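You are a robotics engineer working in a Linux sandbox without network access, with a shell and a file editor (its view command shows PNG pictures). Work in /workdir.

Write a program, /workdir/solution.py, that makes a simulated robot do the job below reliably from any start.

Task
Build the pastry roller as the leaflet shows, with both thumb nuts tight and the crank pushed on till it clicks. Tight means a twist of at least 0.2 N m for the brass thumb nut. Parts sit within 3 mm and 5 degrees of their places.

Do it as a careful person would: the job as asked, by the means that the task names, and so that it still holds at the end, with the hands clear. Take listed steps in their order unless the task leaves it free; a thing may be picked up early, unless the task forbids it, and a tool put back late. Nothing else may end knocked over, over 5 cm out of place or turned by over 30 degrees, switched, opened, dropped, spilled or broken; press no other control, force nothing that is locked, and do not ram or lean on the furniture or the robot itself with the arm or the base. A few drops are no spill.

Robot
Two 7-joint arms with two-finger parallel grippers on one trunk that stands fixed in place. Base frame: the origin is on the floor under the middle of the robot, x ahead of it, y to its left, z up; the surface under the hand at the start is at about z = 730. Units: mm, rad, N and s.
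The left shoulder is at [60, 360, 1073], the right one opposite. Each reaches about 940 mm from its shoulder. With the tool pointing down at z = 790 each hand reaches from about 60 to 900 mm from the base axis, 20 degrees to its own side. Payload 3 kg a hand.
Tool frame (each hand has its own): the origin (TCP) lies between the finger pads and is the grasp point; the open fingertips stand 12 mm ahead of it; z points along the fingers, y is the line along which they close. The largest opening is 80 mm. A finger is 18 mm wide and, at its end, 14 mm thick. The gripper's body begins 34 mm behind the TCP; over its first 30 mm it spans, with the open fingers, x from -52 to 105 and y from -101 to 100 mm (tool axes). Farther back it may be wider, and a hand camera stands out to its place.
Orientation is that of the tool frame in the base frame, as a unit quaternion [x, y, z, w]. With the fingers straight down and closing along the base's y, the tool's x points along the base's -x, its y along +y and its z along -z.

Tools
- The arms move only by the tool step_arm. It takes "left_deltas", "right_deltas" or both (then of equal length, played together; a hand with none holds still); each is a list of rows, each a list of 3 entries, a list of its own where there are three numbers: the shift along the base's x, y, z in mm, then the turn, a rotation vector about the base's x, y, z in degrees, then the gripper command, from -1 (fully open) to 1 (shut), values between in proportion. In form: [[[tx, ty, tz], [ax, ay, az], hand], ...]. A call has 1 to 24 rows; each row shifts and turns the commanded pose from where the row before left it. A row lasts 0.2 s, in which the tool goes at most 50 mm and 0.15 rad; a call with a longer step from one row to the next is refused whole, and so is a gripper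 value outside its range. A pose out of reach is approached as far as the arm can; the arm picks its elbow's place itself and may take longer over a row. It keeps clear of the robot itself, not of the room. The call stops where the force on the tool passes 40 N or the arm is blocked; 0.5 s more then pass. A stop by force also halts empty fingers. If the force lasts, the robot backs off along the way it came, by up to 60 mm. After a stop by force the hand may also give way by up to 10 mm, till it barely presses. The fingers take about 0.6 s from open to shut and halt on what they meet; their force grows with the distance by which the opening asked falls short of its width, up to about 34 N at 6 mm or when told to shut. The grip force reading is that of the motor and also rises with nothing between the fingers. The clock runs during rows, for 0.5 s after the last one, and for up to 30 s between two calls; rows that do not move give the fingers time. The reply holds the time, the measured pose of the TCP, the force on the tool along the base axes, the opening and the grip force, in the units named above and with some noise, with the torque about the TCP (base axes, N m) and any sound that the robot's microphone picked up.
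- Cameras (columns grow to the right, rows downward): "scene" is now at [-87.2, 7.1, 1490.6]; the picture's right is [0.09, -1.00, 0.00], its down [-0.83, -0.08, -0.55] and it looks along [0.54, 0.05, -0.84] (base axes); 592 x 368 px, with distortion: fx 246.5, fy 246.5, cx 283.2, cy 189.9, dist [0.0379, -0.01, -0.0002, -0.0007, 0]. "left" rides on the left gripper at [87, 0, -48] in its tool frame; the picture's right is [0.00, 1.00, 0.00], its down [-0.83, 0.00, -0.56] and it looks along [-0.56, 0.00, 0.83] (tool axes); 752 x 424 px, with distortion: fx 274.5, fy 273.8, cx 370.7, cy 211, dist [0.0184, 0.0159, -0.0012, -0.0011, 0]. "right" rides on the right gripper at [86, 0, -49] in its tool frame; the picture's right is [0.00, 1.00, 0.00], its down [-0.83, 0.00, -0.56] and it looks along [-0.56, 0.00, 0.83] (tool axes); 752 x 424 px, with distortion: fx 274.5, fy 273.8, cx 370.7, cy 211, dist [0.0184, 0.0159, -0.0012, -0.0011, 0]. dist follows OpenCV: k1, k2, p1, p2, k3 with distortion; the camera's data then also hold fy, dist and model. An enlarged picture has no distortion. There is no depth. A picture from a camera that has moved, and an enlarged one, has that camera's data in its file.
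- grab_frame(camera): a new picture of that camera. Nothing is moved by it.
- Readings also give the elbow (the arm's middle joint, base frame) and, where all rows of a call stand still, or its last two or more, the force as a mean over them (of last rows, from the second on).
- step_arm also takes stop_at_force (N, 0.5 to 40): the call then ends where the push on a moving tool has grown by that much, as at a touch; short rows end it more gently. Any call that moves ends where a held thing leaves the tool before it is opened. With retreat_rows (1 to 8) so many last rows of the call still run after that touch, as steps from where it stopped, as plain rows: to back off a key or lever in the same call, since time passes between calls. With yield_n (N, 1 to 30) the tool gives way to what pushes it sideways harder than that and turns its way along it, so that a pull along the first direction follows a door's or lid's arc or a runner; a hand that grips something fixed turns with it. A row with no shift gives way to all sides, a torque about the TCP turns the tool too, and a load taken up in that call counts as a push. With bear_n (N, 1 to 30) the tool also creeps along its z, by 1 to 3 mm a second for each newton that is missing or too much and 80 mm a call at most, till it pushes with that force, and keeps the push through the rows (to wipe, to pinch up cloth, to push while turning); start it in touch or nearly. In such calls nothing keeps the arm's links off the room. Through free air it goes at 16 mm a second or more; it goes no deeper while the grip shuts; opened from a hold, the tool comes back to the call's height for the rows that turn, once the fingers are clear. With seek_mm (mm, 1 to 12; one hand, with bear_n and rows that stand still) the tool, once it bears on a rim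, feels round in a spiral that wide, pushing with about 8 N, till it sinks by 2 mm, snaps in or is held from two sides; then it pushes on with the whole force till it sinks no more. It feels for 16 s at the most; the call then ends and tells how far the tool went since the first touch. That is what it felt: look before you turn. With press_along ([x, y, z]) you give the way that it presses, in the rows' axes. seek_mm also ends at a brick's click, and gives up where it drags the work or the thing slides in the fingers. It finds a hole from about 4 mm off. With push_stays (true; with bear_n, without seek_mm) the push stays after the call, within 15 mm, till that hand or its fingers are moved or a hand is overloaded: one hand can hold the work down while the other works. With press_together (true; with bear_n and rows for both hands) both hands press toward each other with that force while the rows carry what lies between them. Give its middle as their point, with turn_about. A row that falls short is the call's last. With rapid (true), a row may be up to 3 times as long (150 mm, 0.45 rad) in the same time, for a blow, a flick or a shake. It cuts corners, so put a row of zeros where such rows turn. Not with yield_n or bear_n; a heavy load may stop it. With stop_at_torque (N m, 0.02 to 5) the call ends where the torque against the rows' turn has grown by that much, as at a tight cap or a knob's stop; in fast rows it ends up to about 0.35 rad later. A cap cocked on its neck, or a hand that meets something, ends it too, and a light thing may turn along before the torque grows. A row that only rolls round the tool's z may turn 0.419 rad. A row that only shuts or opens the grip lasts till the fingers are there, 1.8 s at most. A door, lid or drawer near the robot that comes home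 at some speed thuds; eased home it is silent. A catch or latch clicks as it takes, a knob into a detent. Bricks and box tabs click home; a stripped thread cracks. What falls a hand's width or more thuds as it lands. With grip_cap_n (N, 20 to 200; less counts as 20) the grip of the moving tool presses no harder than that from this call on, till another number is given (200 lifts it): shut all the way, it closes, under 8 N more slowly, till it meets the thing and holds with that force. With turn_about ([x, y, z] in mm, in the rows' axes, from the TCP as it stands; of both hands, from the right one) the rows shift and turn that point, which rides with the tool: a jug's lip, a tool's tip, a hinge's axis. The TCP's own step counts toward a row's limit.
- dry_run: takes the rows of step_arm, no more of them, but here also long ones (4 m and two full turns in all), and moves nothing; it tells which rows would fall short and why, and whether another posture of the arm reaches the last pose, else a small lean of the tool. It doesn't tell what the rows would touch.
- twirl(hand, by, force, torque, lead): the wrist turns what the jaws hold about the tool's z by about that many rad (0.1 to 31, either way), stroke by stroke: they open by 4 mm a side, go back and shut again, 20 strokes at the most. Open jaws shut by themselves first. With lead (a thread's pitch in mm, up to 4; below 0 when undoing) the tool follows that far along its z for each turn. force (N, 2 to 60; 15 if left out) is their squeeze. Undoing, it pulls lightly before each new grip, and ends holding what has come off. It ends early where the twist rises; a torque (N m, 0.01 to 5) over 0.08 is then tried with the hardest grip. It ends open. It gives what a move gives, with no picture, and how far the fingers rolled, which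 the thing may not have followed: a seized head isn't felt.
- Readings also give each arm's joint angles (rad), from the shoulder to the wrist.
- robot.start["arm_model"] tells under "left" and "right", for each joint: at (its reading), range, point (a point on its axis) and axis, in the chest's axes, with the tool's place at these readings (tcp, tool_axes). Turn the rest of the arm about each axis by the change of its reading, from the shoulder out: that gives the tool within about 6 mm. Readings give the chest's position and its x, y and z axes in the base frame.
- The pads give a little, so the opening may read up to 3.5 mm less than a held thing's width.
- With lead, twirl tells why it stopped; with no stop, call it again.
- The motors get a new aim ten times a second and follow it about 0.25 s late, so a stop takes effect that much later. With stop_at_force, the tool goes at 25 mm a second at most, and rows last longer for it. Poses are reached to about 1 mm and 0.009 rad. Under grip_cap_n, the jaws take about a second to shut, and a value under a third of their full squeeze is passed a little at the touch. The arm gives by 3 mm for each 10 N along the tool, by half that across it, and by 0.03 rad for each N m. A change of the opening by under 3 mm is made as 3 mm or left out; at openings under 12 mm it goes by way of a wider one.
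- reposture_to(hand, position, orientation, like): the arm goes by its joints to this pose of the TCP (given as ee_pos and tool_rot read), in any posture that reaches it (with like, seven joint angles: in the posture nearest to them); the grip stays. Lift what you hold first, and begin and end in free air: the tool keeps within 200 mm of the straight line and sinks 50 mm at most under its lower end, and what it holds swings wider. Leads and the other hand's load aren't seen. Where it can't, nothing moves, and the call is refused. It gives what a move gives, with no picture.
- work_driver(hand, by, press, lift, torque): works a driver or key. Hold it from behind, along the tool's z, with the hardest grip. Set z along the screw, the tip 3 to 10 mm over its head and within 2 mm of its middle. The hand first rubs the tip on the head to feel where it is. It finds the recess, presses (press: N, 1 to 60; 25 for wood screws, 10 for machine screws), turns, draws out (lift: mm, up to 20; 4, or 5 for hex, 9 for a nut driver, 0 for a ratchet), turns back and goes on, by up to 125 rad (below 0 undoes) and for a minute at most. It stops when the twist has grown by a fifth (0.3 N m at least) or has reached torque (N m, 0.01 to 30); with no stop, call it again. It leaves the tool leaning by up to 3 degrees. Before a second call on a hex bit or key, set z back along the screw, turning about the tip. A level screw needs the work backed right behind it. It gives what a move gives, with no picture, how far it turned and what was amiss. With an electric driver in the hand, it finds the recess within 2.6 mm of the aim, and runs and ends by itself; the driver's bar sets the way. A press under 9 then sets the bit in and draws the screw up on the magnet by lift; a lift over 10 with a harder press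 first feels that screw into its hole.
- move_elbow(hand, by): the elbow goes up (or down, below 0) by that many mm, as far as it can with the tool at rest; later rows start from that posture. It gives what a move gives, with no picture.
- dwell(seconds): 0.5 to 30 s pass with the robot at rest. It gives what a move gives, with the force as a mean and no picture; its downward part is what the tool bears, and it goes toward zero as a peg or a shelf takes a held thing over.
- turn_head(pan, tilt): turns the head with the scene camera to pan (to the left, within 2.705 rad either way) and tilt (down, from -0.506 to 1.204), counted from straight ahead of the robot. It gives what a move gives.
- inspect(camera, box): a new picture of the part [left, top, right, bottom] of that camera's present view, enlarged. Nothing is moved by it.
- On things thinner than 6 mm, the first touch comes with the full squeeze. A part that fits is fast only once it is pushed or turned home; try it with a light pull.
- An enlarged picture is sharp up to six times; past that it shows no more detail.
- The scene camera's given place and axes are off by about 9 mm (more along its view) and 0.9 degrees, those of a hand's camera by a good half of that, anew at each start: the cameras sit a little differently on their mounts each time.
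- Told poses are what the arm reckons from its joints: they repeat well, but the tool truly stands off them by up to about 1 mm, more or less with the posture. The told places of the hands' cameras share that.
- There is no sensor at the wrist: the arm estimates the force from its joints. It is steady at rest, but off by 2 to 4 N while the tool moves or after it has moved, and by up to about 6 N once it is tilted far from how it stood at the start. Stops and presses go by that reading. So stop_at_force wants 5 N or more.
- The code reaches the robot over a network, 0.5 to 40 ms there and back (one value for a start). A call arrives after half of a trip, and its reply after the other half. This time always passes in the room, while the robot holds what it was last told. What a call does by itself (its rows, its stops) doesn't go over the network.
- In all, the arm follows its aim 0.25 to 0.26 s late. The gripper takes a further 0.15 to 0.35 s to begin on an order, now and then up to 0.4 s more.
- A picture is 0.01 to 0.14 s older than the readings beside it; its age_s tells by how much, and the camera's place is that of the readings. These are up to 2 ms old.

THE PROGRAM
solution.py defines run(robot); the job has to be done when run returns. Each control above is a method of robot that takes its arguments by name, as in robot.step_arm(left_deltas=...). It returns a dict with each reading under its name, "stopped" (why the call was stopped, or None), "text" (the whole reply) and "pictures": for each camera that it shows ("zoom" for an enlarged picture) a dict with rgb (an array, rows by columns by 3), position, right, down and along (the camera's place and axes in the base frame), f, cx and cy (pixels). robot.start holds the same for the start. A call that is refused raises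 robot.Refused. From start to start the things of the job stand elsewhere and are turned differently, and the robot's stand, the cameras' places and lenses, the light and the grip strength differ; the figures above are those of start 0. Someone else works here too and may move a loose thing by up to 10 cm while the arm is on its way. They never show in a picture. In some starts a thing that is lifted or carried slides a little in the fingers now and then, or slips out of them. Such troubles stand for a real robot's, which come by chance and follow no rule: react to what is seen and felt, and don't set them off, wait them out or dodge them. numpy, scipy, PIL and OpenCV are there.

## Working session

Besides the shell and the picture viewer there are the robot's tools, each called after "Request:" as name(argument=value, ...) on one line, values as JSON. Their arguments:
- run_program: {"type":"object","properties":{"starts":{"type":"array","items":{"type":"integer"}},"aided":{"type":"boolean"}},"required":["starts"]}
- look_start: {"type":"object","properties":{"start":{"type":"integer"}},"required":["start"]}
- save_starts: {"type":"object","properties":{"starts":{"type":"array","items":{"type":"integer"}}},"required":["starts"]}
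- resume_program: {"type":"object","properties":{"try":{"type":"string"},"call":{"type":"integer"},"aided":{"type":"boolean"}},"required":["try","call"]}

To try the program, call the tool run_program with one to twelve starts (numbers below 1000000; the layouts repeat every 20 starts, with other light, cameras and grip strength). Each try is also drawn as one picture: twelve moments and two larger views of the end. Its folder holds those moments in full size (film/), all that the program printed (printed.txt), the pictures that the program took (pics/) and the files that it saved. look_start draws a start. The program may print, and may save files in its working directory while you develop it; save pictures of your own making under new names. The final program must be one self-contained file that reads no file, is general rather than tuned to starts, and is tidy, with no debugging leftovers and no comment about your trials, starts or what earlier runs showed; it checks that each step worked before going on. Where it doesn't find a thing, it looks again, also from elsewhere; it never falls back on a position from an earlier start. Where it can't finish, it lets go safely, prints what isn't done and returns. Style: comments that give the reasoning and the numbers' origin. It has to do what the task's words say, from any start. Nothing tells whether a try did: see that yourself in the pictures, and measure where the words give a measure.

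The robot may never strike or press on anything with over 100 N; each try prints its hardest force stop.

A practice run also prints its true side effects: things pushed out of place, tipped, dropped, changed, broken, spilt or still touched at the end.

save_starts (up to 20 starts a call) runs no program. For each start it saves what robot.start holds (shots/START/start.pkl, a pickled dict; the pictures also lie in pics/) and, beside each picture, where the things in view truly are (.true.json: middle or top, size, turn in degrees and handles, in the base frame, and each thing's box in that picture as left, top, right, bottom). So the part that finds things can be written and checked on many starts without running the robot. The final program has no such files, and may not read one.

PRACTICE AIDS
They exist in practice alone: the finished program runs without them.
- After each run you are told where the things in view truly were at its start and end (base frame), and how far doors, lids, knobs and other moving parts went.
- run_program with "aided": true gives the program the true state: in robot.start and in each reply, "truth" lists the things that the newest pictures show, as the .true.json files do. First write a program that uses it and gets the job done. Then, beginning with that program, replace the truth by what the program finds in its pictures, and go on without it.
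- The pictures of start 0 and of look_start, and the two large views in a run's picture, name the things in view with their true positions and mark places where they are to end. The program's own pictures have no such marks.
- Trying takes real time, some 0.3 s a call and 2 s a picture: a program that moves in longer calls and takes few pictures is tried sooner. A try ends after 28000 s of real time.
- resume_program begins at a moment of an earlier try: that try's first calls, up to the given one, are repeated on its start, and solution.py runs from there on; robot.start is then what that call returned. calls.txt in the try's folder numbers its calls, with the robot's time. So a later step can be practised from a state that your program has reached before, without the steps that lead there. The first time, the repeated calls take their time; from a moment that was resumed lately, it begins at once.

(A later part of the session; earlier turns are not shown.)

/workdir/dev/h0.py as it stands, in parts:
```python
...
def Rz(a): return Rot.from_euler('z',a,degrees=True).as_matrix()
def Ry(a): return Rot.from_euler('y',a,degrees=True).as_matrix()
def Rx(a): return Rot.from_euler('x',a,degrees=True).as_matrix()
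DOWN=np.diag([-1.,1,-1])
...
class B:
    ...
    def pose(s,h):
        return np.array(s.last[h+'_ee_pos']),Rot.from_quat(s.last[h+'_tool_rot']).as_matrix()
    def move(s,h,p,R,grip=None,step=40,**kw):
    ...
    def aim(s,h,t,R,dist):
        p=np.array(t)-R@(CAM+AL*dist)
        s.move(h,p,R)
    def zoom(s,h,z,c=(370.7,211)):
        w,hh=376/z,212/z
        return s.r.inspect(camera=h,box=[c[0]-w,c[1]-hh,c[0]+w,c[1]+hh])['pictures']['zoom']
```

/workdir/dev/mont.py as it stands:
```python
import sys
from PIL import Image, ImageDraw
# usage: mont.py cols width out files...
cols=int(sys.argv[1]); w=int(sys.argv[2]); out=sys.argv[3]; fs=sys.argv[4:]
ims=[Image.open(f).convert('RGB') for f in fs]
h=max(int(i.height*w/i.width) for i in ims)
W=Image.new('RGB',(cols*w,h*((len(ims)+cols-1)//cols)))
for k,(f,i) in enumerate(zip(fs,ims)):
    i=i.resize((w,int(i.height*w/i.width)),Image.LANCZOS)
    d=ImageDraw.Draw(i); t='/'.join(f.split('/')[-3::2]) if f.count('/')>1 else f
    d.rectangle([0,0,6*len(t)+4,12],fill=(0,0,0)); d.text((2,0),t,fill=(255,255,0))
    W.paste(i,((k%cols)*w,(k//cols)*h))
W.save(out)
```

View /tmp/a.png

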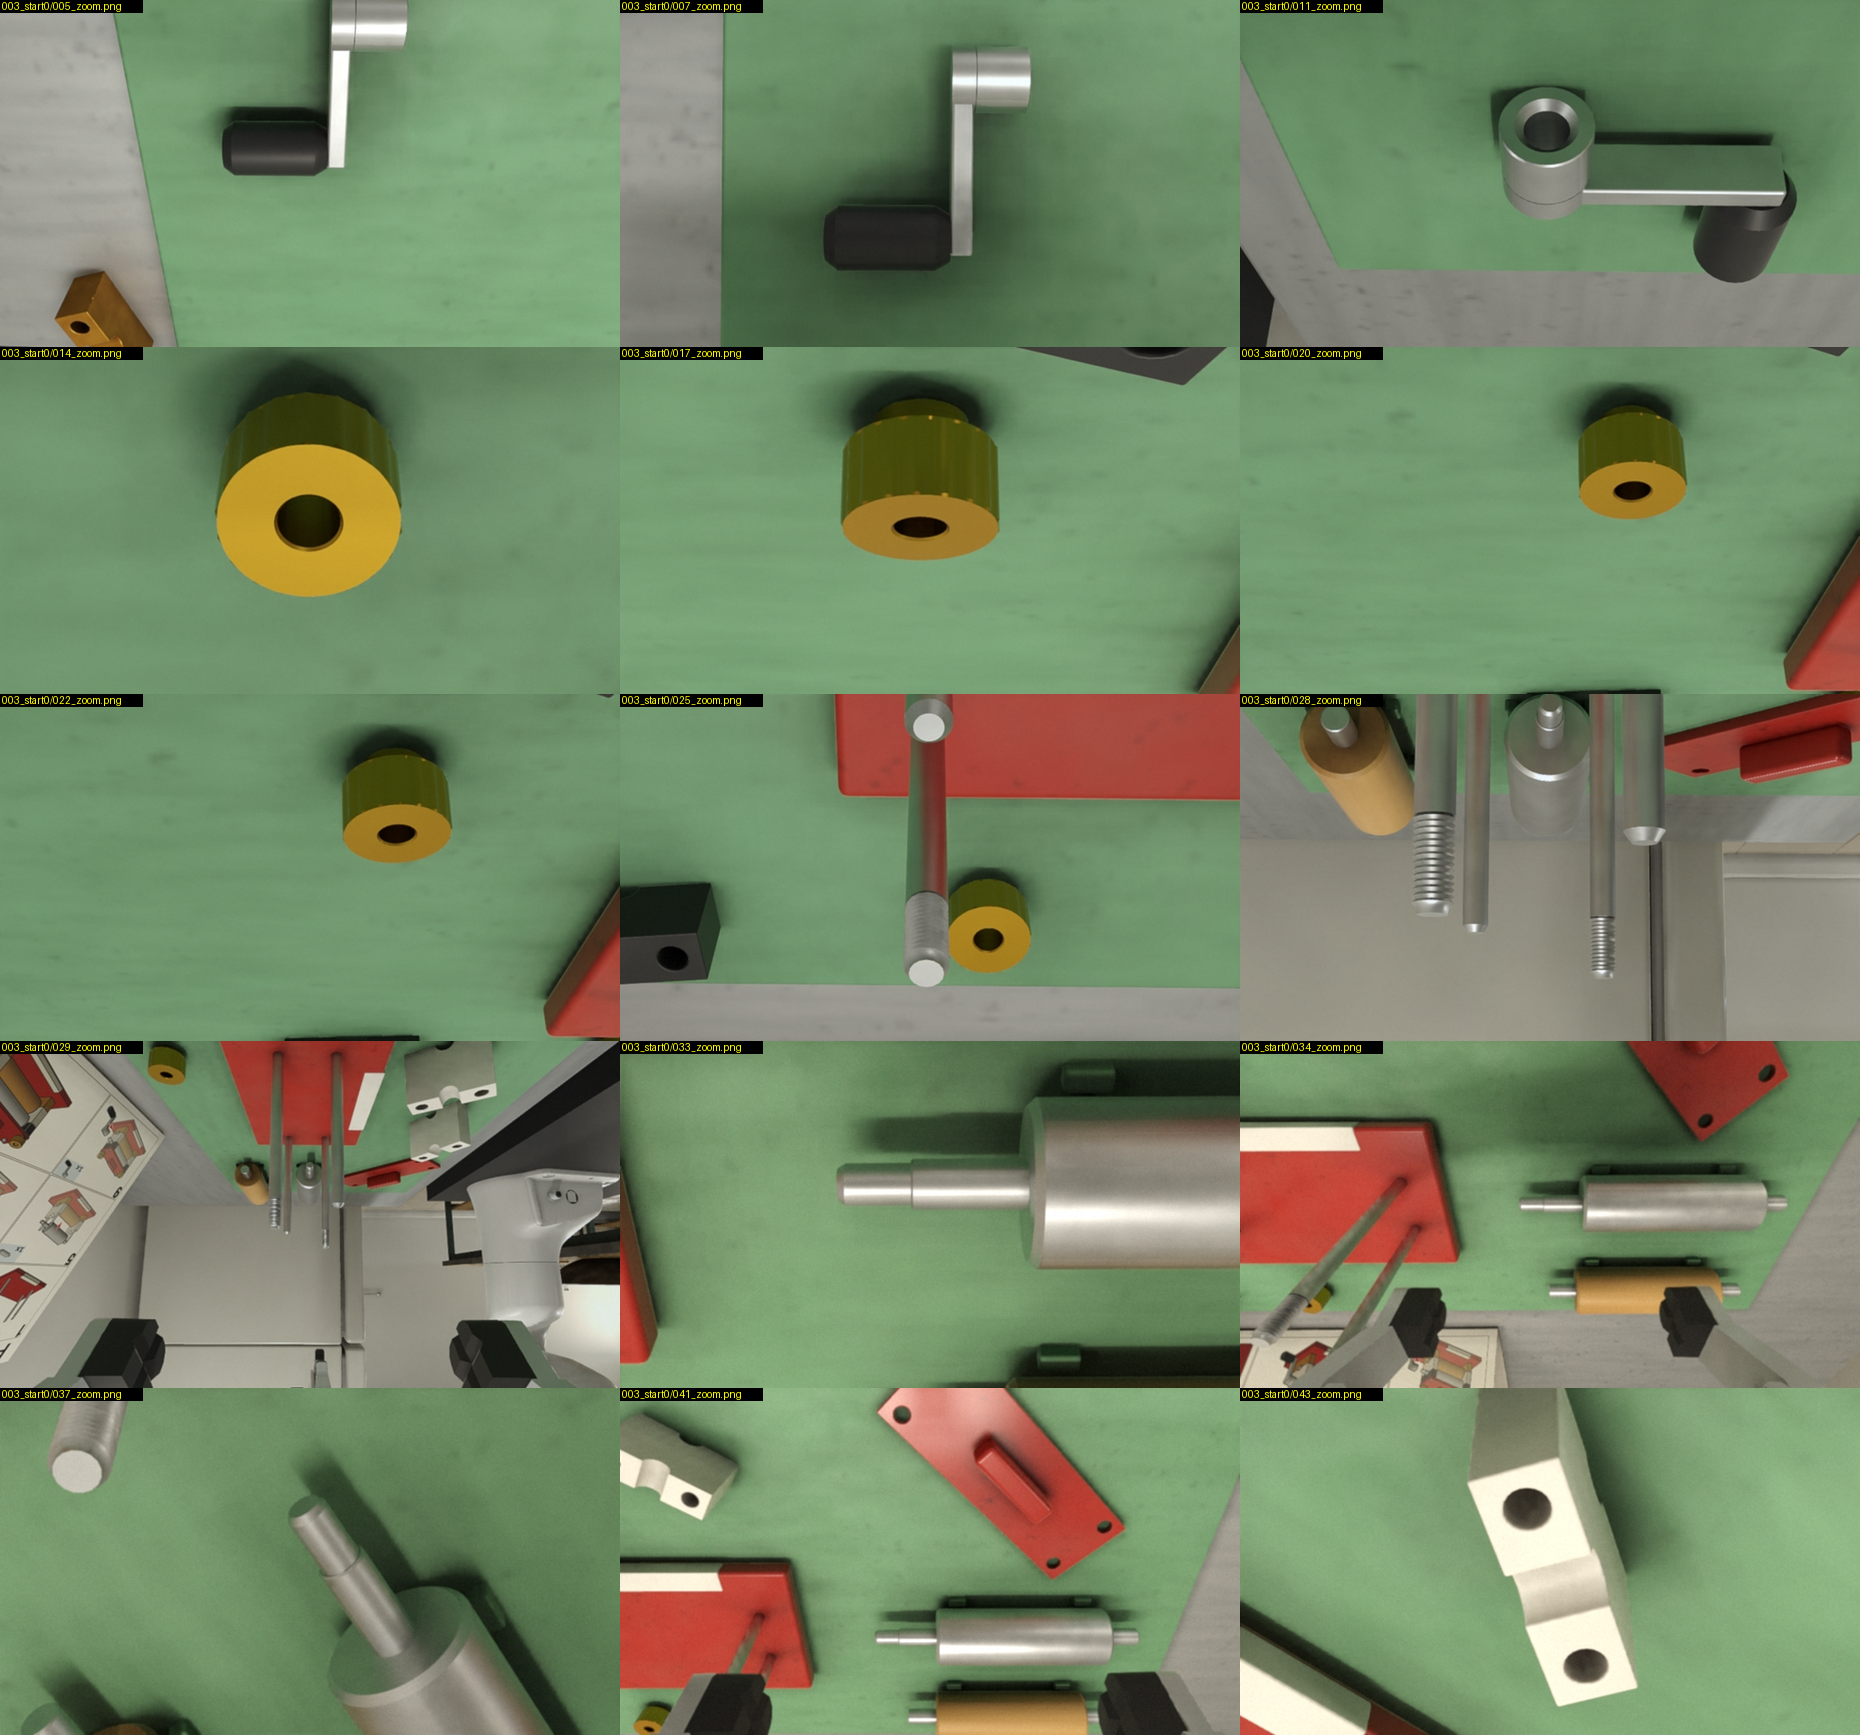

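```bash
cd /workdir; python3 -c "
import json
S={}
for i in range(20):
    for c in ['scene','left','right']:
      for x in json.load(open(f'shots/{i}/pics/000_{c}.true.json'))['things']: S.setdefault(x['name'],set()).add(tuple(x['size']))
print(S)"
cat dev/h0.py - > solution.py <<'EOF'
def show(r):
    print({k:v for k,v in r.items() if k not in ('pictures','truth','text')}); print('TEXT',r['text'][:600] if not r['text'].startswith('clock') else '')
def run(robot):
    b=B(robot)
    b.move('left',[400,350,1050],DOWN)
    b.move('right',[450,-50,1050],DOWN)
    # left camera looks level at the right hand
    h='left'
    b.aim(h,[450,-50,1100],Rz(-90)@Ry(-55.7)@DOWN,450); b.zoom(h,2.6)
    b.move('right',[450,-50,1050],Rz(90)@DOWN); b.zoom(h,2.6)
    b.move('right',[450,-50,1050],Rz(-90)@DOWN,grip=1); b.zoom(h,2.6)
    b.move('right',[450,-50,1050],DOWN,grip=-1)
    b.move('right',[450,50,1100],Rx(90)@DOWN); b.zoom(h,2.6)
    b.move('right',[450,-150,1050],DOWN)
    b.move('left',[400,350,1050],DOWN)
    p,R=b.pose('right')
    for t in ([321,-291,749],[247,-387,750],[234,-308,750],[267,-453,750],[204,-121,745],[837,-342,745]):
        t=np.array(t,float)
        r=robot.dry_run(right_deltas=[[(t+[0,0,150]-p).tolist(),[0,0,0],-1],[[0,0,-150],[0,0,0],-1]])
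        print(t); show(r)
    b.move('right',[350,-291,900],DOWN); show(b.last)
    b.move('right',[321,-291,800],DOWN); show(b.last)
    b.move('right',[260,-291,800],DOWN); show(b.last); print(b.last['text'])
    b.move('right',[400,-291,950],DOWN)
    r=robot.move_elbow(hand='right',by=-60); show(r); b.last=r
    b.move('right',[400,-200,950],DOWN); show(b.last)
EOF
```

```text
{'bronze seat block': {(18.0, 58.0, 28.0)}, 'white spacer block': {(18.0, 58.0, 42.0)}, 'black cover block': {(18.0, 58.0, 26.0)}, 'wooden roller': {(40.0, 40.0, 166.0)}, 'steel drive roller': {(40.0, 40.0, 187.0)}, 'red top plate': {(162.0, 58.0, 24.0)}, 'brass thumb nut': {(26.0, 26.0, 20.0)}, 'roller crank': {(75.0, 22.0, 66.0)}, 'roller base': {(190.0, 117.0, 137.0)}, 'roller leaflet': {(420.0, 193.0, 265.0)}, 'green prep board': {(800.0, 340.0, 14.0)}}
```

Request:
run_program(starts=[0])

```text
start 0: the program ran to its end; ended at 35 s after 25 calls; force stops 0; side effects: none; picture: runs/004_start0/film.png
truly, at the start (base frame, mm): bronze seat block middle [572.0, -419.0, 744.0], turned 104.0 degrees; bronze seat block middle [464.0, -395.0, 744.0], turned 107.0 degrees; white spacer block middle [290.0, 104.0, 759.0], turned 147.0 degrees; white spacer block middle [322.0, 1.0, 759.0], turned -59.0 degrees; black cover block middle [262.0, -101.0, 751.0], turned 158.0 degrees; black cover block middle [534.0, -108.0, 751.0], turned -175.0 degrees; wooden roller middle [511.0, 312.0, 758.0], turned 180.0 degrees; steel drive roller middle [421.0, 301.0, 758.0], turned 180.0 degrees; red top plate middle [303.0, 296.0, 750.0], turned 45.0 degrees; brass thumb nut middle [336.0, -110.0, 748.0], turned 73.0 degrees; brass thumb nut middle [529.0, 6.0, 748.0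], turned -50.0 degrees; roller crank middle [321.0, -291.0, 749.0], turned 0.0 degrees; roller base middle [425.0, 57.0, 806.0], turned -90.0 degrees; roller leaflet middle [696.0, -39.0, 863.0], turned -90.0 degrees; green prep board middle [395.0, 37.0, 737.0], turned -90.0 degrees
truly, at the end (base frame, mm): bronze seat block middle [572.0, -419.0, 744.0], turned 104.0 degrees; bronze seat block middle [464.0, -395.0, 744.0], turned 107.0 degrees; white spacer block middle [290.0, 104.0, 759.0], turned 147.0 degrees; white spacer block middle [322.0, 1.0, 759.0], turned -59.0 degrees; black cover block middle [262.0, -101.0, 751.0], turned 158.0 degrees; black cover block middle [534.0, -108.0, 751.0], turned -175.0 degrees; wooden roller middle [511.0, 312.0, 758.0], turned 180.0 degrees; steel drive roller middle [421.0, 301.0, 758.0], turned 180.0 degrees; red top plate middle [303.0, 296.0, 750.0], turned 45.0 degrees; brass thumb nut middle [336.0, -110.0, 748.0], turned 73.0 degrees; brass thumb nut middle [529.0, 6.0, 748.0], turned -50.0 degrees; roller crank middle [321.0, -291.0, 749.0], turned 0.0 degrees; roller base middle [425.0, 57.0, 806.0], turned -90.0 degrees; green prep board middle [395.0, 37.0, 737.0], turned -90.0 degrees; roller leaflet middle [696.0, -39.0, 863.0], turned -90.0 degrees
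 1.058, 0.091], 'left_elbow': [-60.9, 384.1, 1375.1], 'right_ee_pos': [423.7, -2.3, 1028.3], 'right_tool_rot': [0.561, 0.827, -0.004, 0.03], 'right_ft_force': [-2.1, 1.6, 1.6], 'right_wrist_torque': [-0.2, -0.14, 0.18], 'right_width': 80.0, 'right_gripper_force': 0.1, 'right_joint angles': [2.452, -1.005, -1.367, 2.175, -1.042, 1.445, -3.587], 'right_elbow': [310.0, -461.8, 1257.1], 'right hand out of reach, approached as far as the arm can': 'row 1', 'the right upper arm leant on something, up to 41 N': '', 'chest position': [0.2, -0.0, 1073.0], 'chest axes': [[1.0, 0.0, 0.0], [0.0, 1.0, 0.0], [0.0, 0.0, 1.0]], 'head pan, tilt': [0.093, 0.991], 'hardest press of base, trunk or arm so far': '100 N', 'stops so far': 8, 'stopped (right hand)': 'the arm was blocked; the commanded pose is now the measured one'}
TEXT 
STOP stopped in row 2 (right hand): the arm was blocked (upper arm on something outside); the commanded pose is now the measured one
move right [ 400 -200  950] err [ 22.6 207.4  77.9] [ -0.61  -3.77 -67.45] [0.0, 0.4, 0.6] 80.0
{'stopped': 'stopped in row 2 (right hand): the arm was blocked (upper arm on something outside); the commanded pose is now the measured one', 'clock': 35.2, 'left_ee_pos': [400.1, 346.8, 1051.6], 'left_tool_rot': [0.001, 1.0, 0.001, 0.0], 'left_ft_force': [-1.1, -1.1, 0.5], 'left_wrist_torque': [0.22, -0.29, 0.06], 'left_width': 80.0, 'left_gripper_force': 0.0, 'left_joint angles': [0.134, -0.642, -0.093, 2.724, -0.065, 1.058, 0.091], 'left_elbow': [-60.9, 384.1, 1375.1], 'right_ee_pos': [422.6, 7.4, 1027.9], 'right_tool_rot': [0.555, 0.831, -0.005, 0.031], 'right_ft_force': [0.0, 0.4, 0.6], 'right_wrist_torque': [-0.11, 0.06, 0.24], 'right_width': 80.0, 'right_gripper_force': 0.1, 'right_joint angles': [2.487, -0.995, -1.384, 2.154, -1.04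, 1.442, -3.594], 'right_elbow': [313.2, -452.0, 1257.9], 'right hand out of reach, approached as far as the arm can': 'row 2 (row 2: joint 2, 7 at its end (1 is at the shoulder); short by 11.0 mm and 0.07 rad)', "right joints allow a turn about the tool's z of": [6.283, 0.0], 'the right upper arm leant on something, up to 18 N': '', 'chest position': [0.2, -0.1, 1073.0], 'chest axes': [[1.0, 0.0, 0.0], [0.0, 1.0, 0.0001], [0.0, -0.0001, 1.0]], 'head pan, tilt': [0.093, 0.991], 'hardest press of base, trunk or arm so far': '100 N', 'stops so far': 9, 'stopped in row 2 (right hand)': 'the arm was blocked (upper arm on something outside); the commanded pose is now the measured one'}
TEXT
```

```bash
cd /workdir; grep -v "^{'stopped': '" runs/004_start0/printed.txt | cut -c1-420 | head -50; python3 dev/mont.py 2 752 /tmp/a.png runs/004_start0/pics/*zoom.png runs/004_start0/film/0[68]*
```

```text
move left [ 400  350 1050] err [ 0.6 -0.4  0.1] [0. 0. 0.] [-1.9, -2.0, -0.3] 80.0
move right [ 450  -50 1050] err [-0.5  0.7 -0.1] [-0.11 -0.11 -0.11] [-0.1, 1.9, 0.3] 80.0
move left [ 450.   311.3 1145.1] err [ 1.2  0.4 -0. ] [-0.22  0.1  -0.33] [-1.6, -0.6, -2.1] 80.0
move right [ 450  -50 1050] err [ 0.1  0.3 -0.5] [-0.08  0.08  0.16] [-1.2, 1.7, 1.9] 80.0
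move right [ 450  -50 1050] err [ 0.2  0.7 -0.5] [-0.08  0.24 -0.  ] [-1.0, 0.2, 1.1] 0.0
STOP stopped in row 3 (right hand): the arm was blocked; the commanded pose is now the measured one
move right [ 450  -50 1050] err [0.1 0.  0.2] [ -0.38  -0.25 -83.35] [0.3, 0.1, 0.7] 80.0
STOP stopped in row 2 (right hand): the arm was blocked (forearm on something outside); the commanded pose is now the measured one
move right [ 450   50 1100] err [ -0.8 -86.8 -49.2] [-72.19  63.3  -64.46] [-1.9, 2.8, -1.0] 80.0
STOP stopped in row 2 (right hand): the arm was blocked; the commanded pose is now the measured one
move right [ 450 -150 1050] err [ -3.5 123.7   2.1] [  0.5   -1.12 -79.12] [-1.1, 0.0, 2.3] 80.0
move left [ 400  350 1050] err [ 0.7 -0.4 -0.1] [ 0.11  0.11 -0.11] [-0.9, -1.5, 0.3] 80.0
[ 321. -291.  749.]
{'stopped': None, 'right hand would fall short': "row 1, 2 (row 1: the arm would meet the robot's body; short by 58.0 mm and 0.0 rad; another posture of the arm reaches the last pose)"}
TEXT right hand would fall short: row 1, 2 (row 1: the arm would meet the robot's body; short by 58.0 mm and 0.0 rad; another posture of the arm reaches the last pose)
[ 247. -387.  750.]
{'stopped': None, 'right hand would fall short': "row 1, 2 (row 1: the arm would meet the robot's body; short by 157.0 mm and 0.0 rad; no clear posture reaches the last pose from here; it does with the tool turned by [-0.052, 0.262, 0.0] rad about the base axes)"}
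TEXT right hand would fall short: row 1, 2 (row 1: the arm would meet the robot's body; short by 157.0 mm and 0.0 rad; no clear posture reaches the last pose from here; it does with the tool turned by [-0.052, 0.262, 0.0] rad about the base axes)
[ 234. -308.  750.]
{'stopped': None, 'right hand would fall short': "row 1, 2 (row 1: the arm would meet the robot's body; short by 108.0 mm and 0.0 rad; no clear posture reaches the last pose from here; it does with the tool turned by [-0.105, 0.506, 0.0] rad about the base axes)"}
TEXT right hand would fall short: row 1, 2 (row 1: the arm would meet the robot's body; short by 108.0 mm and 0.0 rad; no clear posture reaches the last pose from here; it does with the tool turned by [-0.105, 0.506, 0.0] rad about the base axes)
[ 267. -453.  750.]
{'stopped': None, 'right hand would fall short': 'row 1, 2 (row 1: joint 2, 7 at its end (1 is at the shoulder); short by 205.0 mm and 0.0 rad; another posture of the arm reaches the last pose)'}
TEXT right hand would fall short: row 1, 2 (row 1: joint 2, 7 at its end (1 is at the shoulder); short by 205.0 mm and 0.0 rad; another posture of the arm reaches the last pose)
[ 204. -121.  745.]
{'stopped': None, 'right hand would fall short': "row 1, 2 (row 1: the arm would meet the robot's body; short by 9.0 mm and 0.0 rad; no clear posture reaches the last pose from here; it does with the tool turned by [-0.105, 0.506, 0.0] rad about the base axes)"}
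TEXT right hand would fall short: row 1, 2 (row 1: the arm would meet the robot's body; short by 9.0 mm and 0.0 rad; no clear posture reaches the last pose from here; it does with the tool turned by [-0.105, 0.506, 0.0] rad about the base axes)
[ 837. -342.  745.]
{'stopped': None, 'right hand would fall short': 'row 1, 2 (row 1: joint 2, 7 at its end (1 is at the shoulder); short by 367.0 mm and 0.0 rad; another posture of the arm reaches the last pose)'}
TEXT right hand would fall short: row 1, 2 (row 1: joint 2, 7 at its end (1 is at the shoulder); short by 367.0 mm and 0.0 rad; another posture of the arm reaches the last pose)
STOP stopped in row 2 (right hand): the arm was blocked (upper arm on something outside); the commanded pose is now the measured one
move right [ 350 -291  900] err [ 91.  271.9 147.3] [  0.25  -1.98 -76.35] [-1.0, 0.8, 0.3] 80.0
TEXT 
STOP stopped in row 2 (right hand): the arm was blocked (upper arm on something outside); the commanded pose is now the measured one
move right [ 321 -291  800] err [114.6 278.5 240.5] [  0.    -2.46 -73.89] [-1.0, 0.1, 0.9] 80.0
TEXT 
STOP stopped in row 2 (right hand): the arm was blocked (upper arm on something outside); the commanded pose is now the measured one
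move right [ 260 -291  800] err [166.  284.1 231.8] [ -0.24  -3.3  -70.86] [-0.1, 0.9, 0.3] 80.0
TEXT 
clock: 30.2
left_ee_pos: [399.9, 347.2, 1051.5]
left_tool_rot: [0.001, 1.0, 0.001, 0.0]
left_ft_force: [-0.1, -1.5, 0.1]
left_wrist_torque: [0.19, -0.08, 0.15]
left_width: 80.0
left_gripper_force: 0.1
left_joint angles: [0.134, -0.642, -0.093, 2.726, -0.065, 1.058, 0.089]
left_elbow: [-60.9, 384.1, 1375.1]
right_ee_pos: [426.0, -6.9, 1031.8]
right_tool_rot: [0.58, 0.815, -0.002, 0.027]
```

View /tmp/a.png

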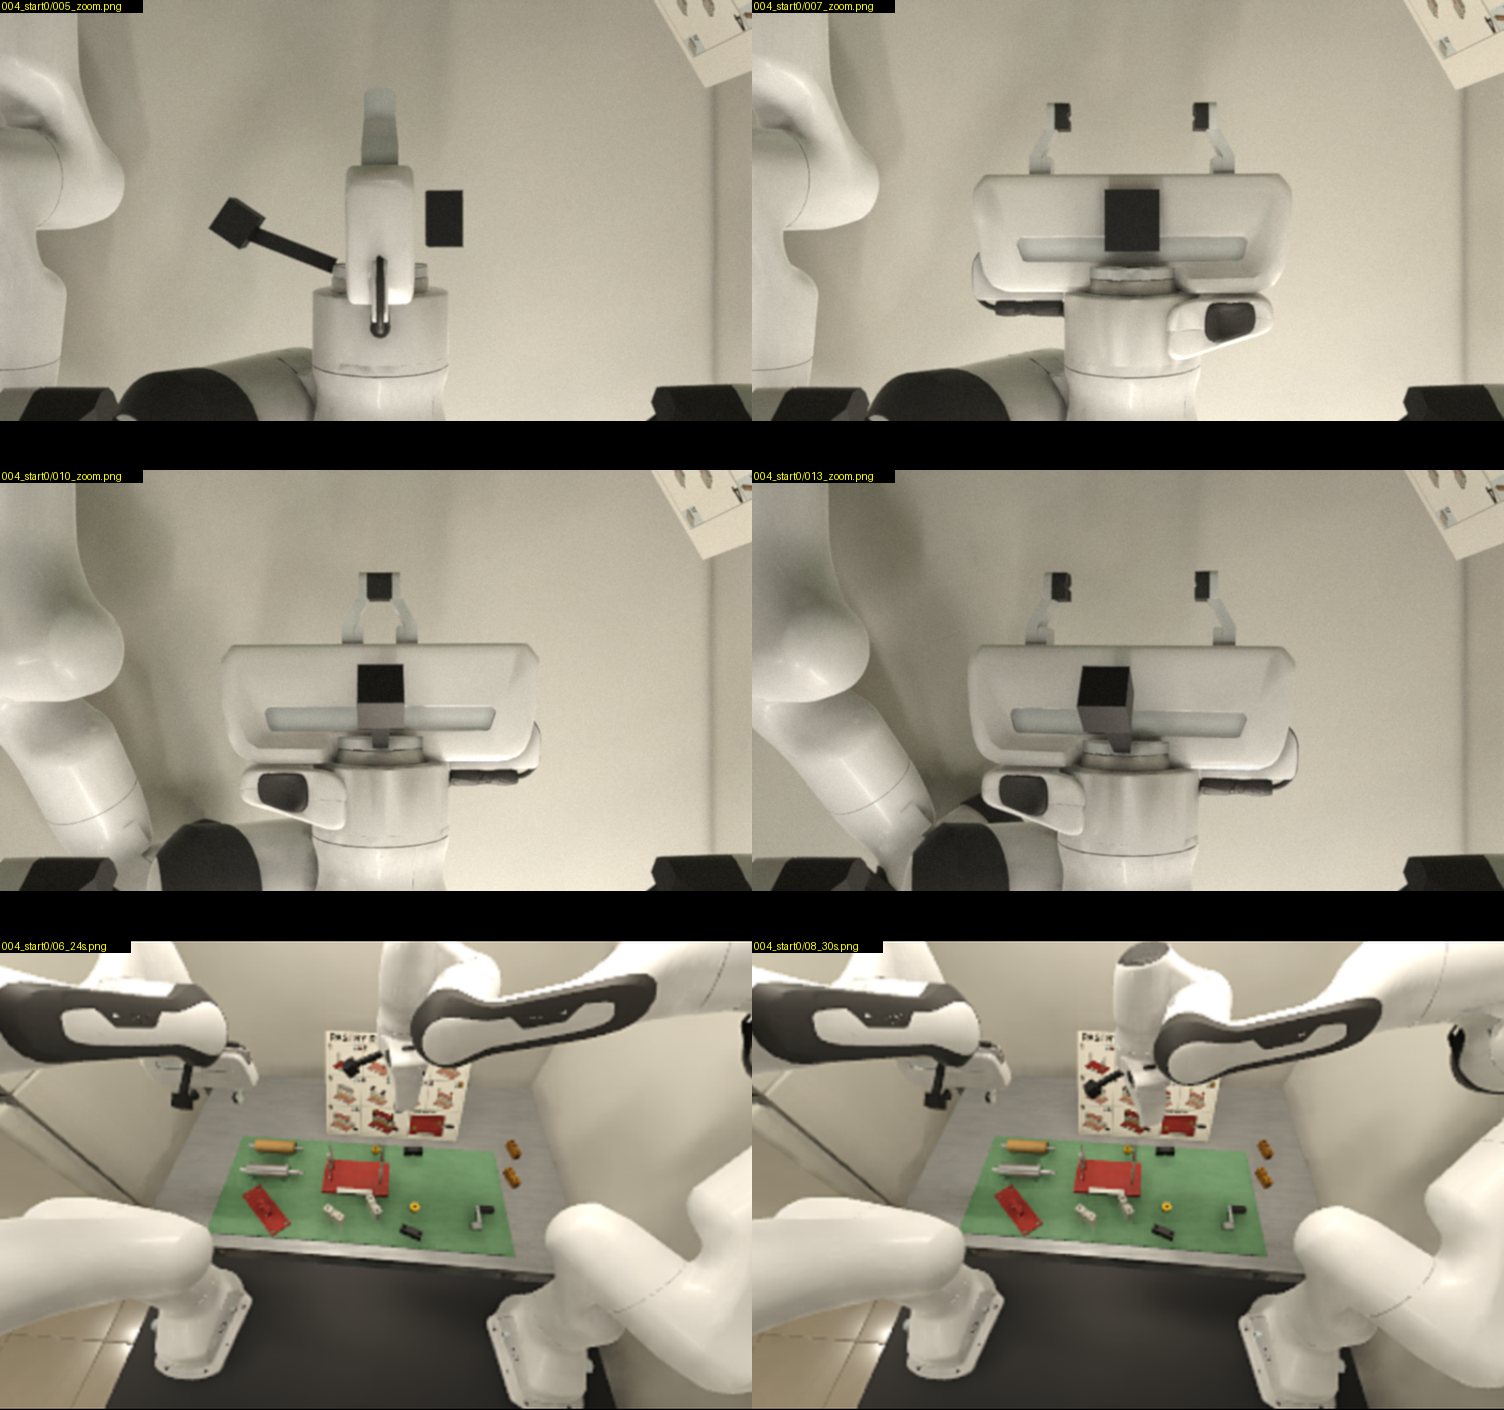

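```bash
cd /workdir; cat > dev/util.py <<'EOF'
import json, numpy as np, cv2
from PIL import Image
def load(path):
    d=json.load(open(path.replace('.png','.json'))); d['rgb']=np.array(Image.open(path).convert('RGB'))
    for k in ('position','right','down','along'): d[k]=np.array(d[k],float)
    return d
def proj(d,P):
    P=np.atleast_2d(P)-d['position']; x=P@d['right']; y=P@d['down']; z=P@d['along']
    x=x/z;y=y/z
    if 'dist' in d:
        k1,k2,p1,p2,_=d['dist']; r=x*x+y*y; k=1+k1*r+k2*r*r
        x,y=x*k+2*p1*x*y+p2*(r+2*x*x),y*k+p1*(r+2*y*y)+2*p2*x*y
    return np.c_[d['cx']+d['f']*x,d['cy']+d.get('fy',d['f'])*y],z
def ray(d,u,v):
    K=np.array([[d['f'],0,d['cx']],[0,d.get('fy',d['f']),d['cy']],[0,0,1]])
    x,y=cv2.undistortPoints(np.array([[[u,v]]],float),K,np.array(d.get('dist',[0]*5),float))[0,0]
    return d['right']*x+d['down']*y+d['along']
def hit(d,u,v,z):
    r=ray(d,u,v); return d['position']+r*(z-d['position'][2])/r[2]
def ortho(d,x0,x1,y0,y1,z,s):
    X,Y=np.meshgrid(np.arange(x1,x0,-s),np.arange(y1,y0,-s),indexing='ij')
    uv,zz=proj(d,np.c_[X.ravel(),Y.ravel(),np.full(X.size,z)]); uv[zz<=0]=-9
    uv=uv.reshape(X.shape+(2,)).astype(np.float32)
    return cv2.remap(d['rgb'],uv[...,0],uv[...,1],cv2.INTER_LINEAR)
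EOF
python3 - <<'EOF'
import sys; sys.path.insert(0,'dev')
from util import *
W=[]
for i in (0,7,9,14,15,19):
    T={x['name']:x for c in ('scene','left','right') for x in json.load(open(f'shots/{i}/pics/000_{c}.true.json'))['things']}
    bx,by,_=T['green prep board']['centre']
    row=[]
    for c in ('scene','right'):
        d=load(f'shots/{i}/pics/000_{c}.png')
        o=ortho(d,bx-300,bx+700,by-800,by+800,730,2.5)
        for k in range(-8,9): cv2.line(o,(320+k*40,0),(320+k*40,10 if k%5 else 400),(255,0,255),1)
        for k in range(-3,8): cv2.line(o,(0,280-k*40),(10 if k%5 else 640,280-k*40),(255,0,255),1)
        row.append(o)
    W.append(np.hstack(row))
Image.fromarray(np.vstack(W[:4])).save('/tmp/a.png')
EOF
```

```text
(no output)
```

View /tmp/a.png

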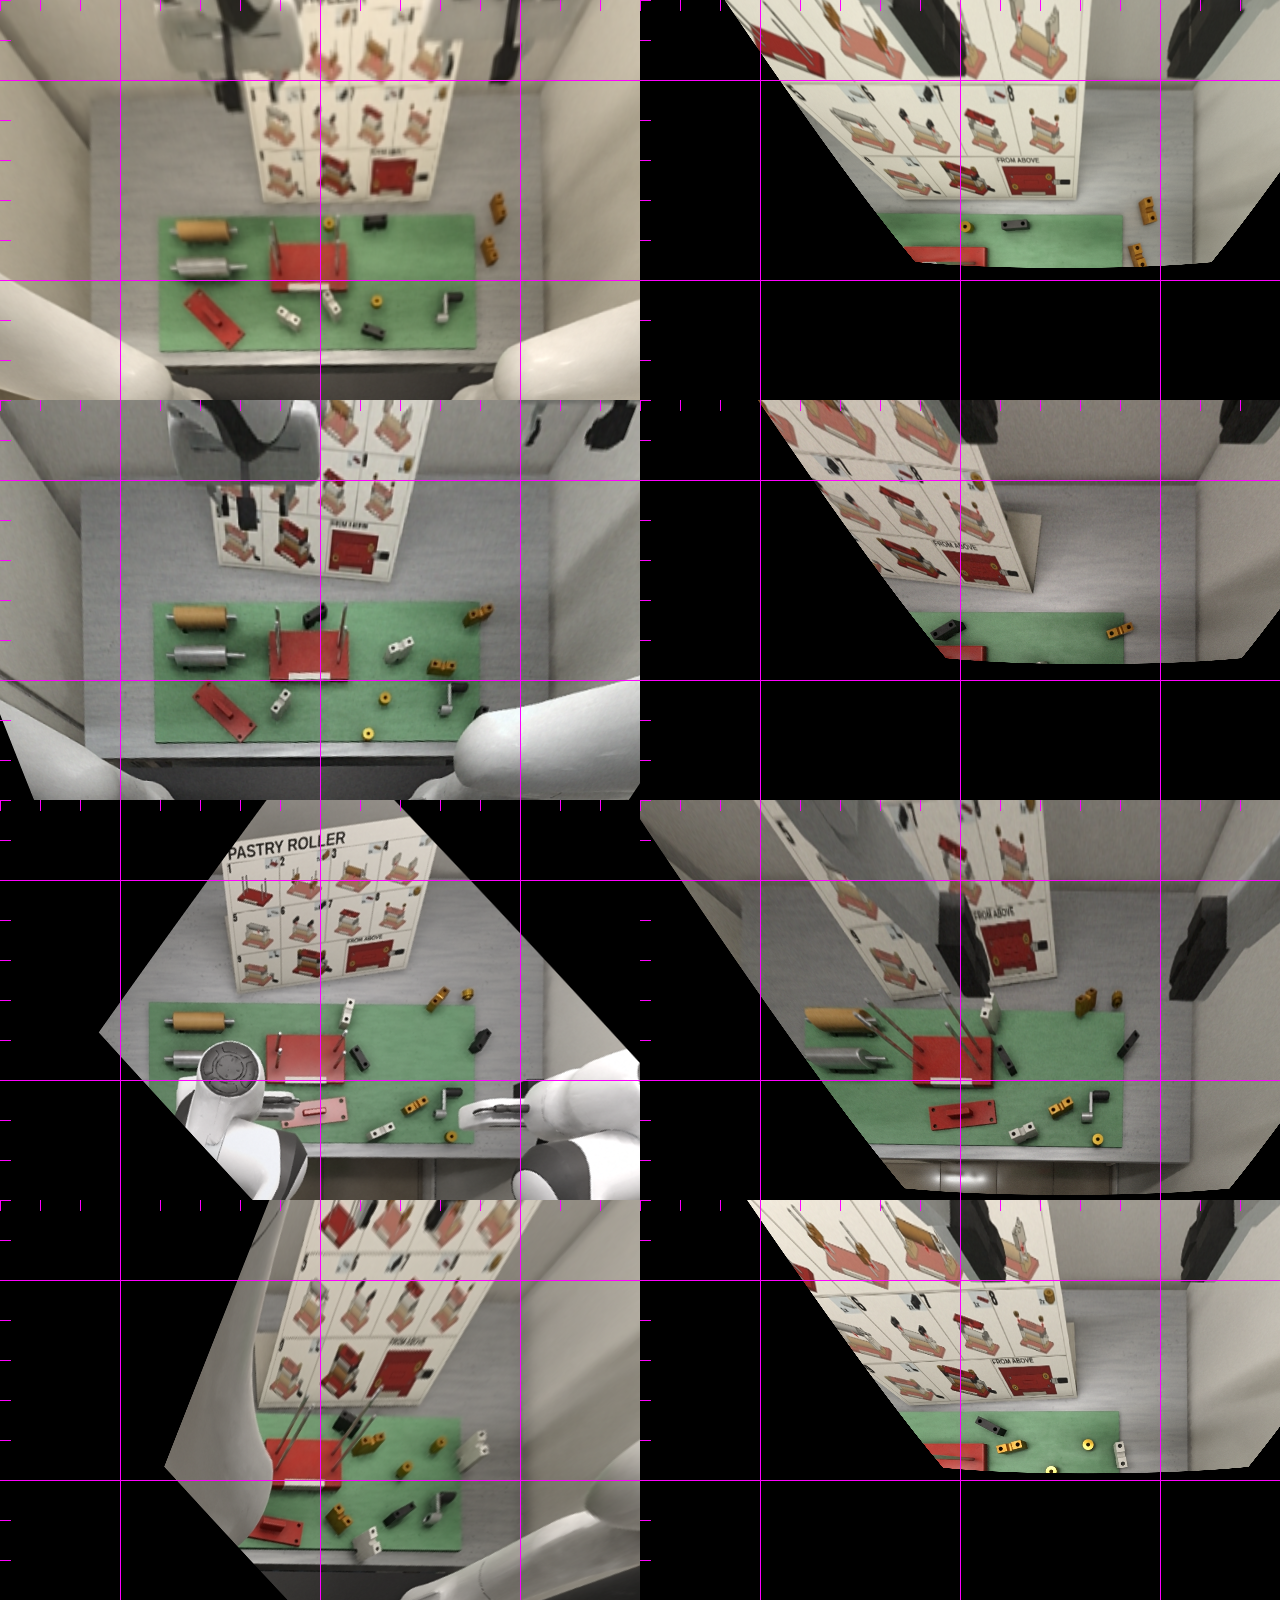

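```bash
cd /workdir; cat > dev/h0.py <<'EOF'
import numpy as np, pickle, math
from scipy.spatial.transform import Rotation as Rot
def Rz(a): return Rot.from_euler('z',a,degrees=True).as_matrix()
def Ry(a): return Rot.from_euler('y',a,degrees=True).as_matrix()
def Rx(a): return Rot.from_euler('x',a,degrees=True).as_matrix()
DOWN=np.diag([-1.,1,-1])
CAM=np.array([87,0,-48.]); AL=np.array([-0.563,0,0.8265])
def O(yaw=0,lean=0,side=0): return Rz(yaw)@Ry(lean)@Rx(side)@DOWN
def brief(r): return {k:v for k,v in r.items() if k not in ('pictures','truth','text') and not any(w in k for w in ('chest','head pan','elbow','joint','ee_pos','tool_rot'))}
class B:
    def __init__(s,robot):
        s.r=robot; s.last=robot.start; s.grip={'left':-1,'right':-1}; s.log=[]; s.pics=[]; s.v=False
    def pose(s,h):
        return np.array(s.last[h+'_ee_pos']),Rot.from_quat(s.last[h+'_tool_rot']).as_matrix()
    def move(s,h,p,R=None,grip=None,step=40,**kw):
        p0,R0=s.pose(h); q0=s.last[h+'_joint angles']
        if R is None: R=R0
        if grip is not None: s.grip[h]=grip
        rv=Rot.from_matrix(R@R0.T).as_rotvec(); d=np.array(p)-p0
        n=int(max(1,math.ceil(np.linalg.norm(d)/step),math.ceil(np.linalg.norm(rv)/0.14)))
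        rows=[[(d/n).tolist(),np.degrees(rv/n).tolist(),s.grip[h]]]*n
        for i in range(0,n,24):
            s.last=s.r.step_arm(**{h+'_deltas':rows[i:i+24]},**kw)
            if s.last['stopped']: print('STOP',s.last['stopped']); break
        p1,R1=s.pose(h)
        s.log.append(dict(h=h,q0=q0,p0=p0,R0=R0,p=np.array(p,float),R=R,n=n,q1=s.last[h+'_joint angles'],p1=p1,R1=R1,el=s.last[h+'_elbow']))
        if s.v or np.linalg.norm(p1-p)>3: print('move',h,np.round(p,1),'err',np.round(p1-p,1),np.round(np.degrees(Rot.from_matrix(R1@R.T).as_rotvec()),2),s.last[h+'_ft_force'],s.last[h+'_width'],[(k,v) for k,v in s.last.items() if 'reach' in k or 'sound' in k])
        return s.last
    def aim(s,h,t,R,dist):
        p=np.array(t)-R@(CAM+AL*dist)
        s.move(h,p,R)
    def zoom(s,h,z,c=(370.7,211),tag=''):
        w,hh=376/z,212/z
        pic=s.r.inspect(camera=h,box=[c[0]-w,c[1]-hh,c[0]+w,c[1]+hh])['pictures']['zoom']
        pic.update(hand=h,tag=tag,tcp=s.pose(h)); s.pics.append(pic)
        return pic
    def save(s): pickle.dump(dict(log=s.log,pics=s.pics,start={k:v for k,v in s.r.start.items()}),open('data.pkl','wb'))
EOF
cat dev/h0.py - > solution.py <<'EOF'
def run(robot):
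    b=B(robot)
    b.move('left',[400,400,1050],DOWN)
    h='right'
    b.move(h,[450,-100,1020],DOWN)
    for yaw,lean,d in [(0,0,300),(0,30,330),(-50,10,300),(0,-15,300),(60,10,300),(90,-20,300),(90,25,330),(150,15,330),(90,0,300)]:
        b.aim(h,[425,57,800],O(yaw,lean),d); b.zoom(h,2,tag='base')
    b.aim(h,[425,-15,860],O(90,-45),220); b.zoom(h,5,tag='tips')
    b.aim(h,[425,-15,860],O(0,20),180); b.zoom(h,5,tag='tips')
    for name,t,views in [('bronze',[464,-395,744],[(17,0),(60,0),(107,-15),(107,25)]),('black',[534,-108,751],[(5,0),(-40,10),(60,10)]),('nut',[336,-110,748],[(0,20),(90,-15),(45,0)]),('crank',[330,-291,749],[(0,30),(-90,-20),(-45,10),(90,15)])]:
        b.move(h,[420,-200,1000],O(20,0))
        for yaw,lean in views:
            b.aim(h,t,O(yaw,lean),240); b.zoom(h,6 if name=='nut' else 4.5,tag=name)
    b.move(h,[420,-200,1000],O(20,0))
    b.move(h,[400,-380,1050],O(0,0))
    h='left'
    b.move(h,[450,200,1020],DOWN)
    for yaw,lean,d in [(0,0,300),(0,30,330),(50,10,300),(0,-15,300),(-60,10,300),(-90,-20,300),(-90,25,330),(-150,15,330),(-90,0,300)]:
        b.aim(h,[425,57,800],O(yaw,lean),d); b.zoom(h,2,tag='base')
    for name,t,z,views in [('white',[290,104,759],4.5,[(-30,0),(-60,10),(-120,10)]),('plate',[303,296,750],2.6,[(-45,25),(-100,20),(0,34)]),('steel',[421,301,758],2.4,[(0,0),(0,34),(-45,10)]),('wood',[511,312,758],2.6,[(0,0),(0,34),(-45,10)])]:
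        b.move(h,[420,200,1020],O(-20,0))
        for yaw,lean in views:
            b.aim(h,t,O(yaw,lean),260); b.zoom(h,z,tag=name)
    b.save()
EOF
```

```text
(no output)
```

Request:
run_program(starts=[0])

```text
start 0: the program ran to its end; ended at 126 s after 105 calls; force stops 1, the hardest at 40 N; side effects: none; picture: runs/005_start0/film.png
truly, at the start (base frame, mm): bronze seat block middle [572.0, -419.0, 744.0], turned 104.0 degrees; bronze seat block middle [464.0, -395.0, 744.0], turned 107.0 degrees; white spacer block middle [290.0, 104.0, 759.0], turned 147.0 degrees; white spacer block middle [322.0, 1.0, 759.0], turned -59.0 degrees; black cover block middle [262.0, -101.0, 751.0], turned 158.0 degrees; black cover block middle [534.0, -108.0, 751.0], turned -175.0 degrees; wooden roller middle [511.0, 312.0, 758.0], turned 180.0 degrees; steel drive roller middle [421.0, 301.0, 758.0], turned 180.0 degrees; red top plate middle [303.0, 296.0, 750.0], turned 45.0 degrees; brass thumb nut middle [336.0, -110.0, 748.0], turned 73.0 degrees; brass thumb nut middle [529.0, 6.0, 748.0], turned -50.0 degrees; roller crank middle [321.0, -291.0, 749.0], turned 0.0 degrees; roller base middle [425.0, 57.0, 806.0], turned -90.0 degrees; roller leaflet middle [696.0, -39.0, 863.0], turned -90.0 degrees; green prep board middle [395.0, 37.0, 737.0], turned -90.0 degrees
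truly, at the end (base frame, mm): bronze seat block middle [572.0, -419.0, 744.0], turned 104.0 degrees; bronze seat block middle [464.0, -395.0, 744.0], turned 107.0 degrees; white spacer block middle [290.0, 104.0, 759.0], turned 147.0 degrees; white spacer block middle [322.0, 1.0, 759.0], turned -59.0 degrees; black cover block middle [262.0, -101.0, 751.0], turned 158.0 degrees; black cover block middle [534.0, -108.0, 751.0], turned -175.0 degrees; wooden roller middle [511.0, 312.0, 758.0], turned 180.0 degrees; steel drive roller middle [421.0, 301.0, 758.0], turned 180.0 degrees; red top plate middle [303.0, 296.0, 750.0], turned 45.0 degrees; brass thumb nut middle [336.0, -110.0, 748.0], turned 73.0 degrees; brass thumb nut middle [529.0, 6.0, 748.0], turned -50.0 degrees; roller crank middle [321.0, -291.0, 749.0], turned 0.0 degrees; roller base middle [425.0, 57.0, 806.0], turned -90.0 degrees; green prep board middle [395.0, 37.0, 737.0], turned -90.0 degrees; roller leaflet middle [696.0, -39.0, 863.0], turned -90.0 degrees
STOP stopped in row 4 (right hand): the force on the tool passed its limit at 40 N (the readings are from after the stop); the commanded pose is now the measured one
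move right [ 489.  -476.7  876.8] err [-38.   35.6  11.9] [-13.41   0.22 -35.97] [-3.1, 6.5, 0.8] 80.0 []
```

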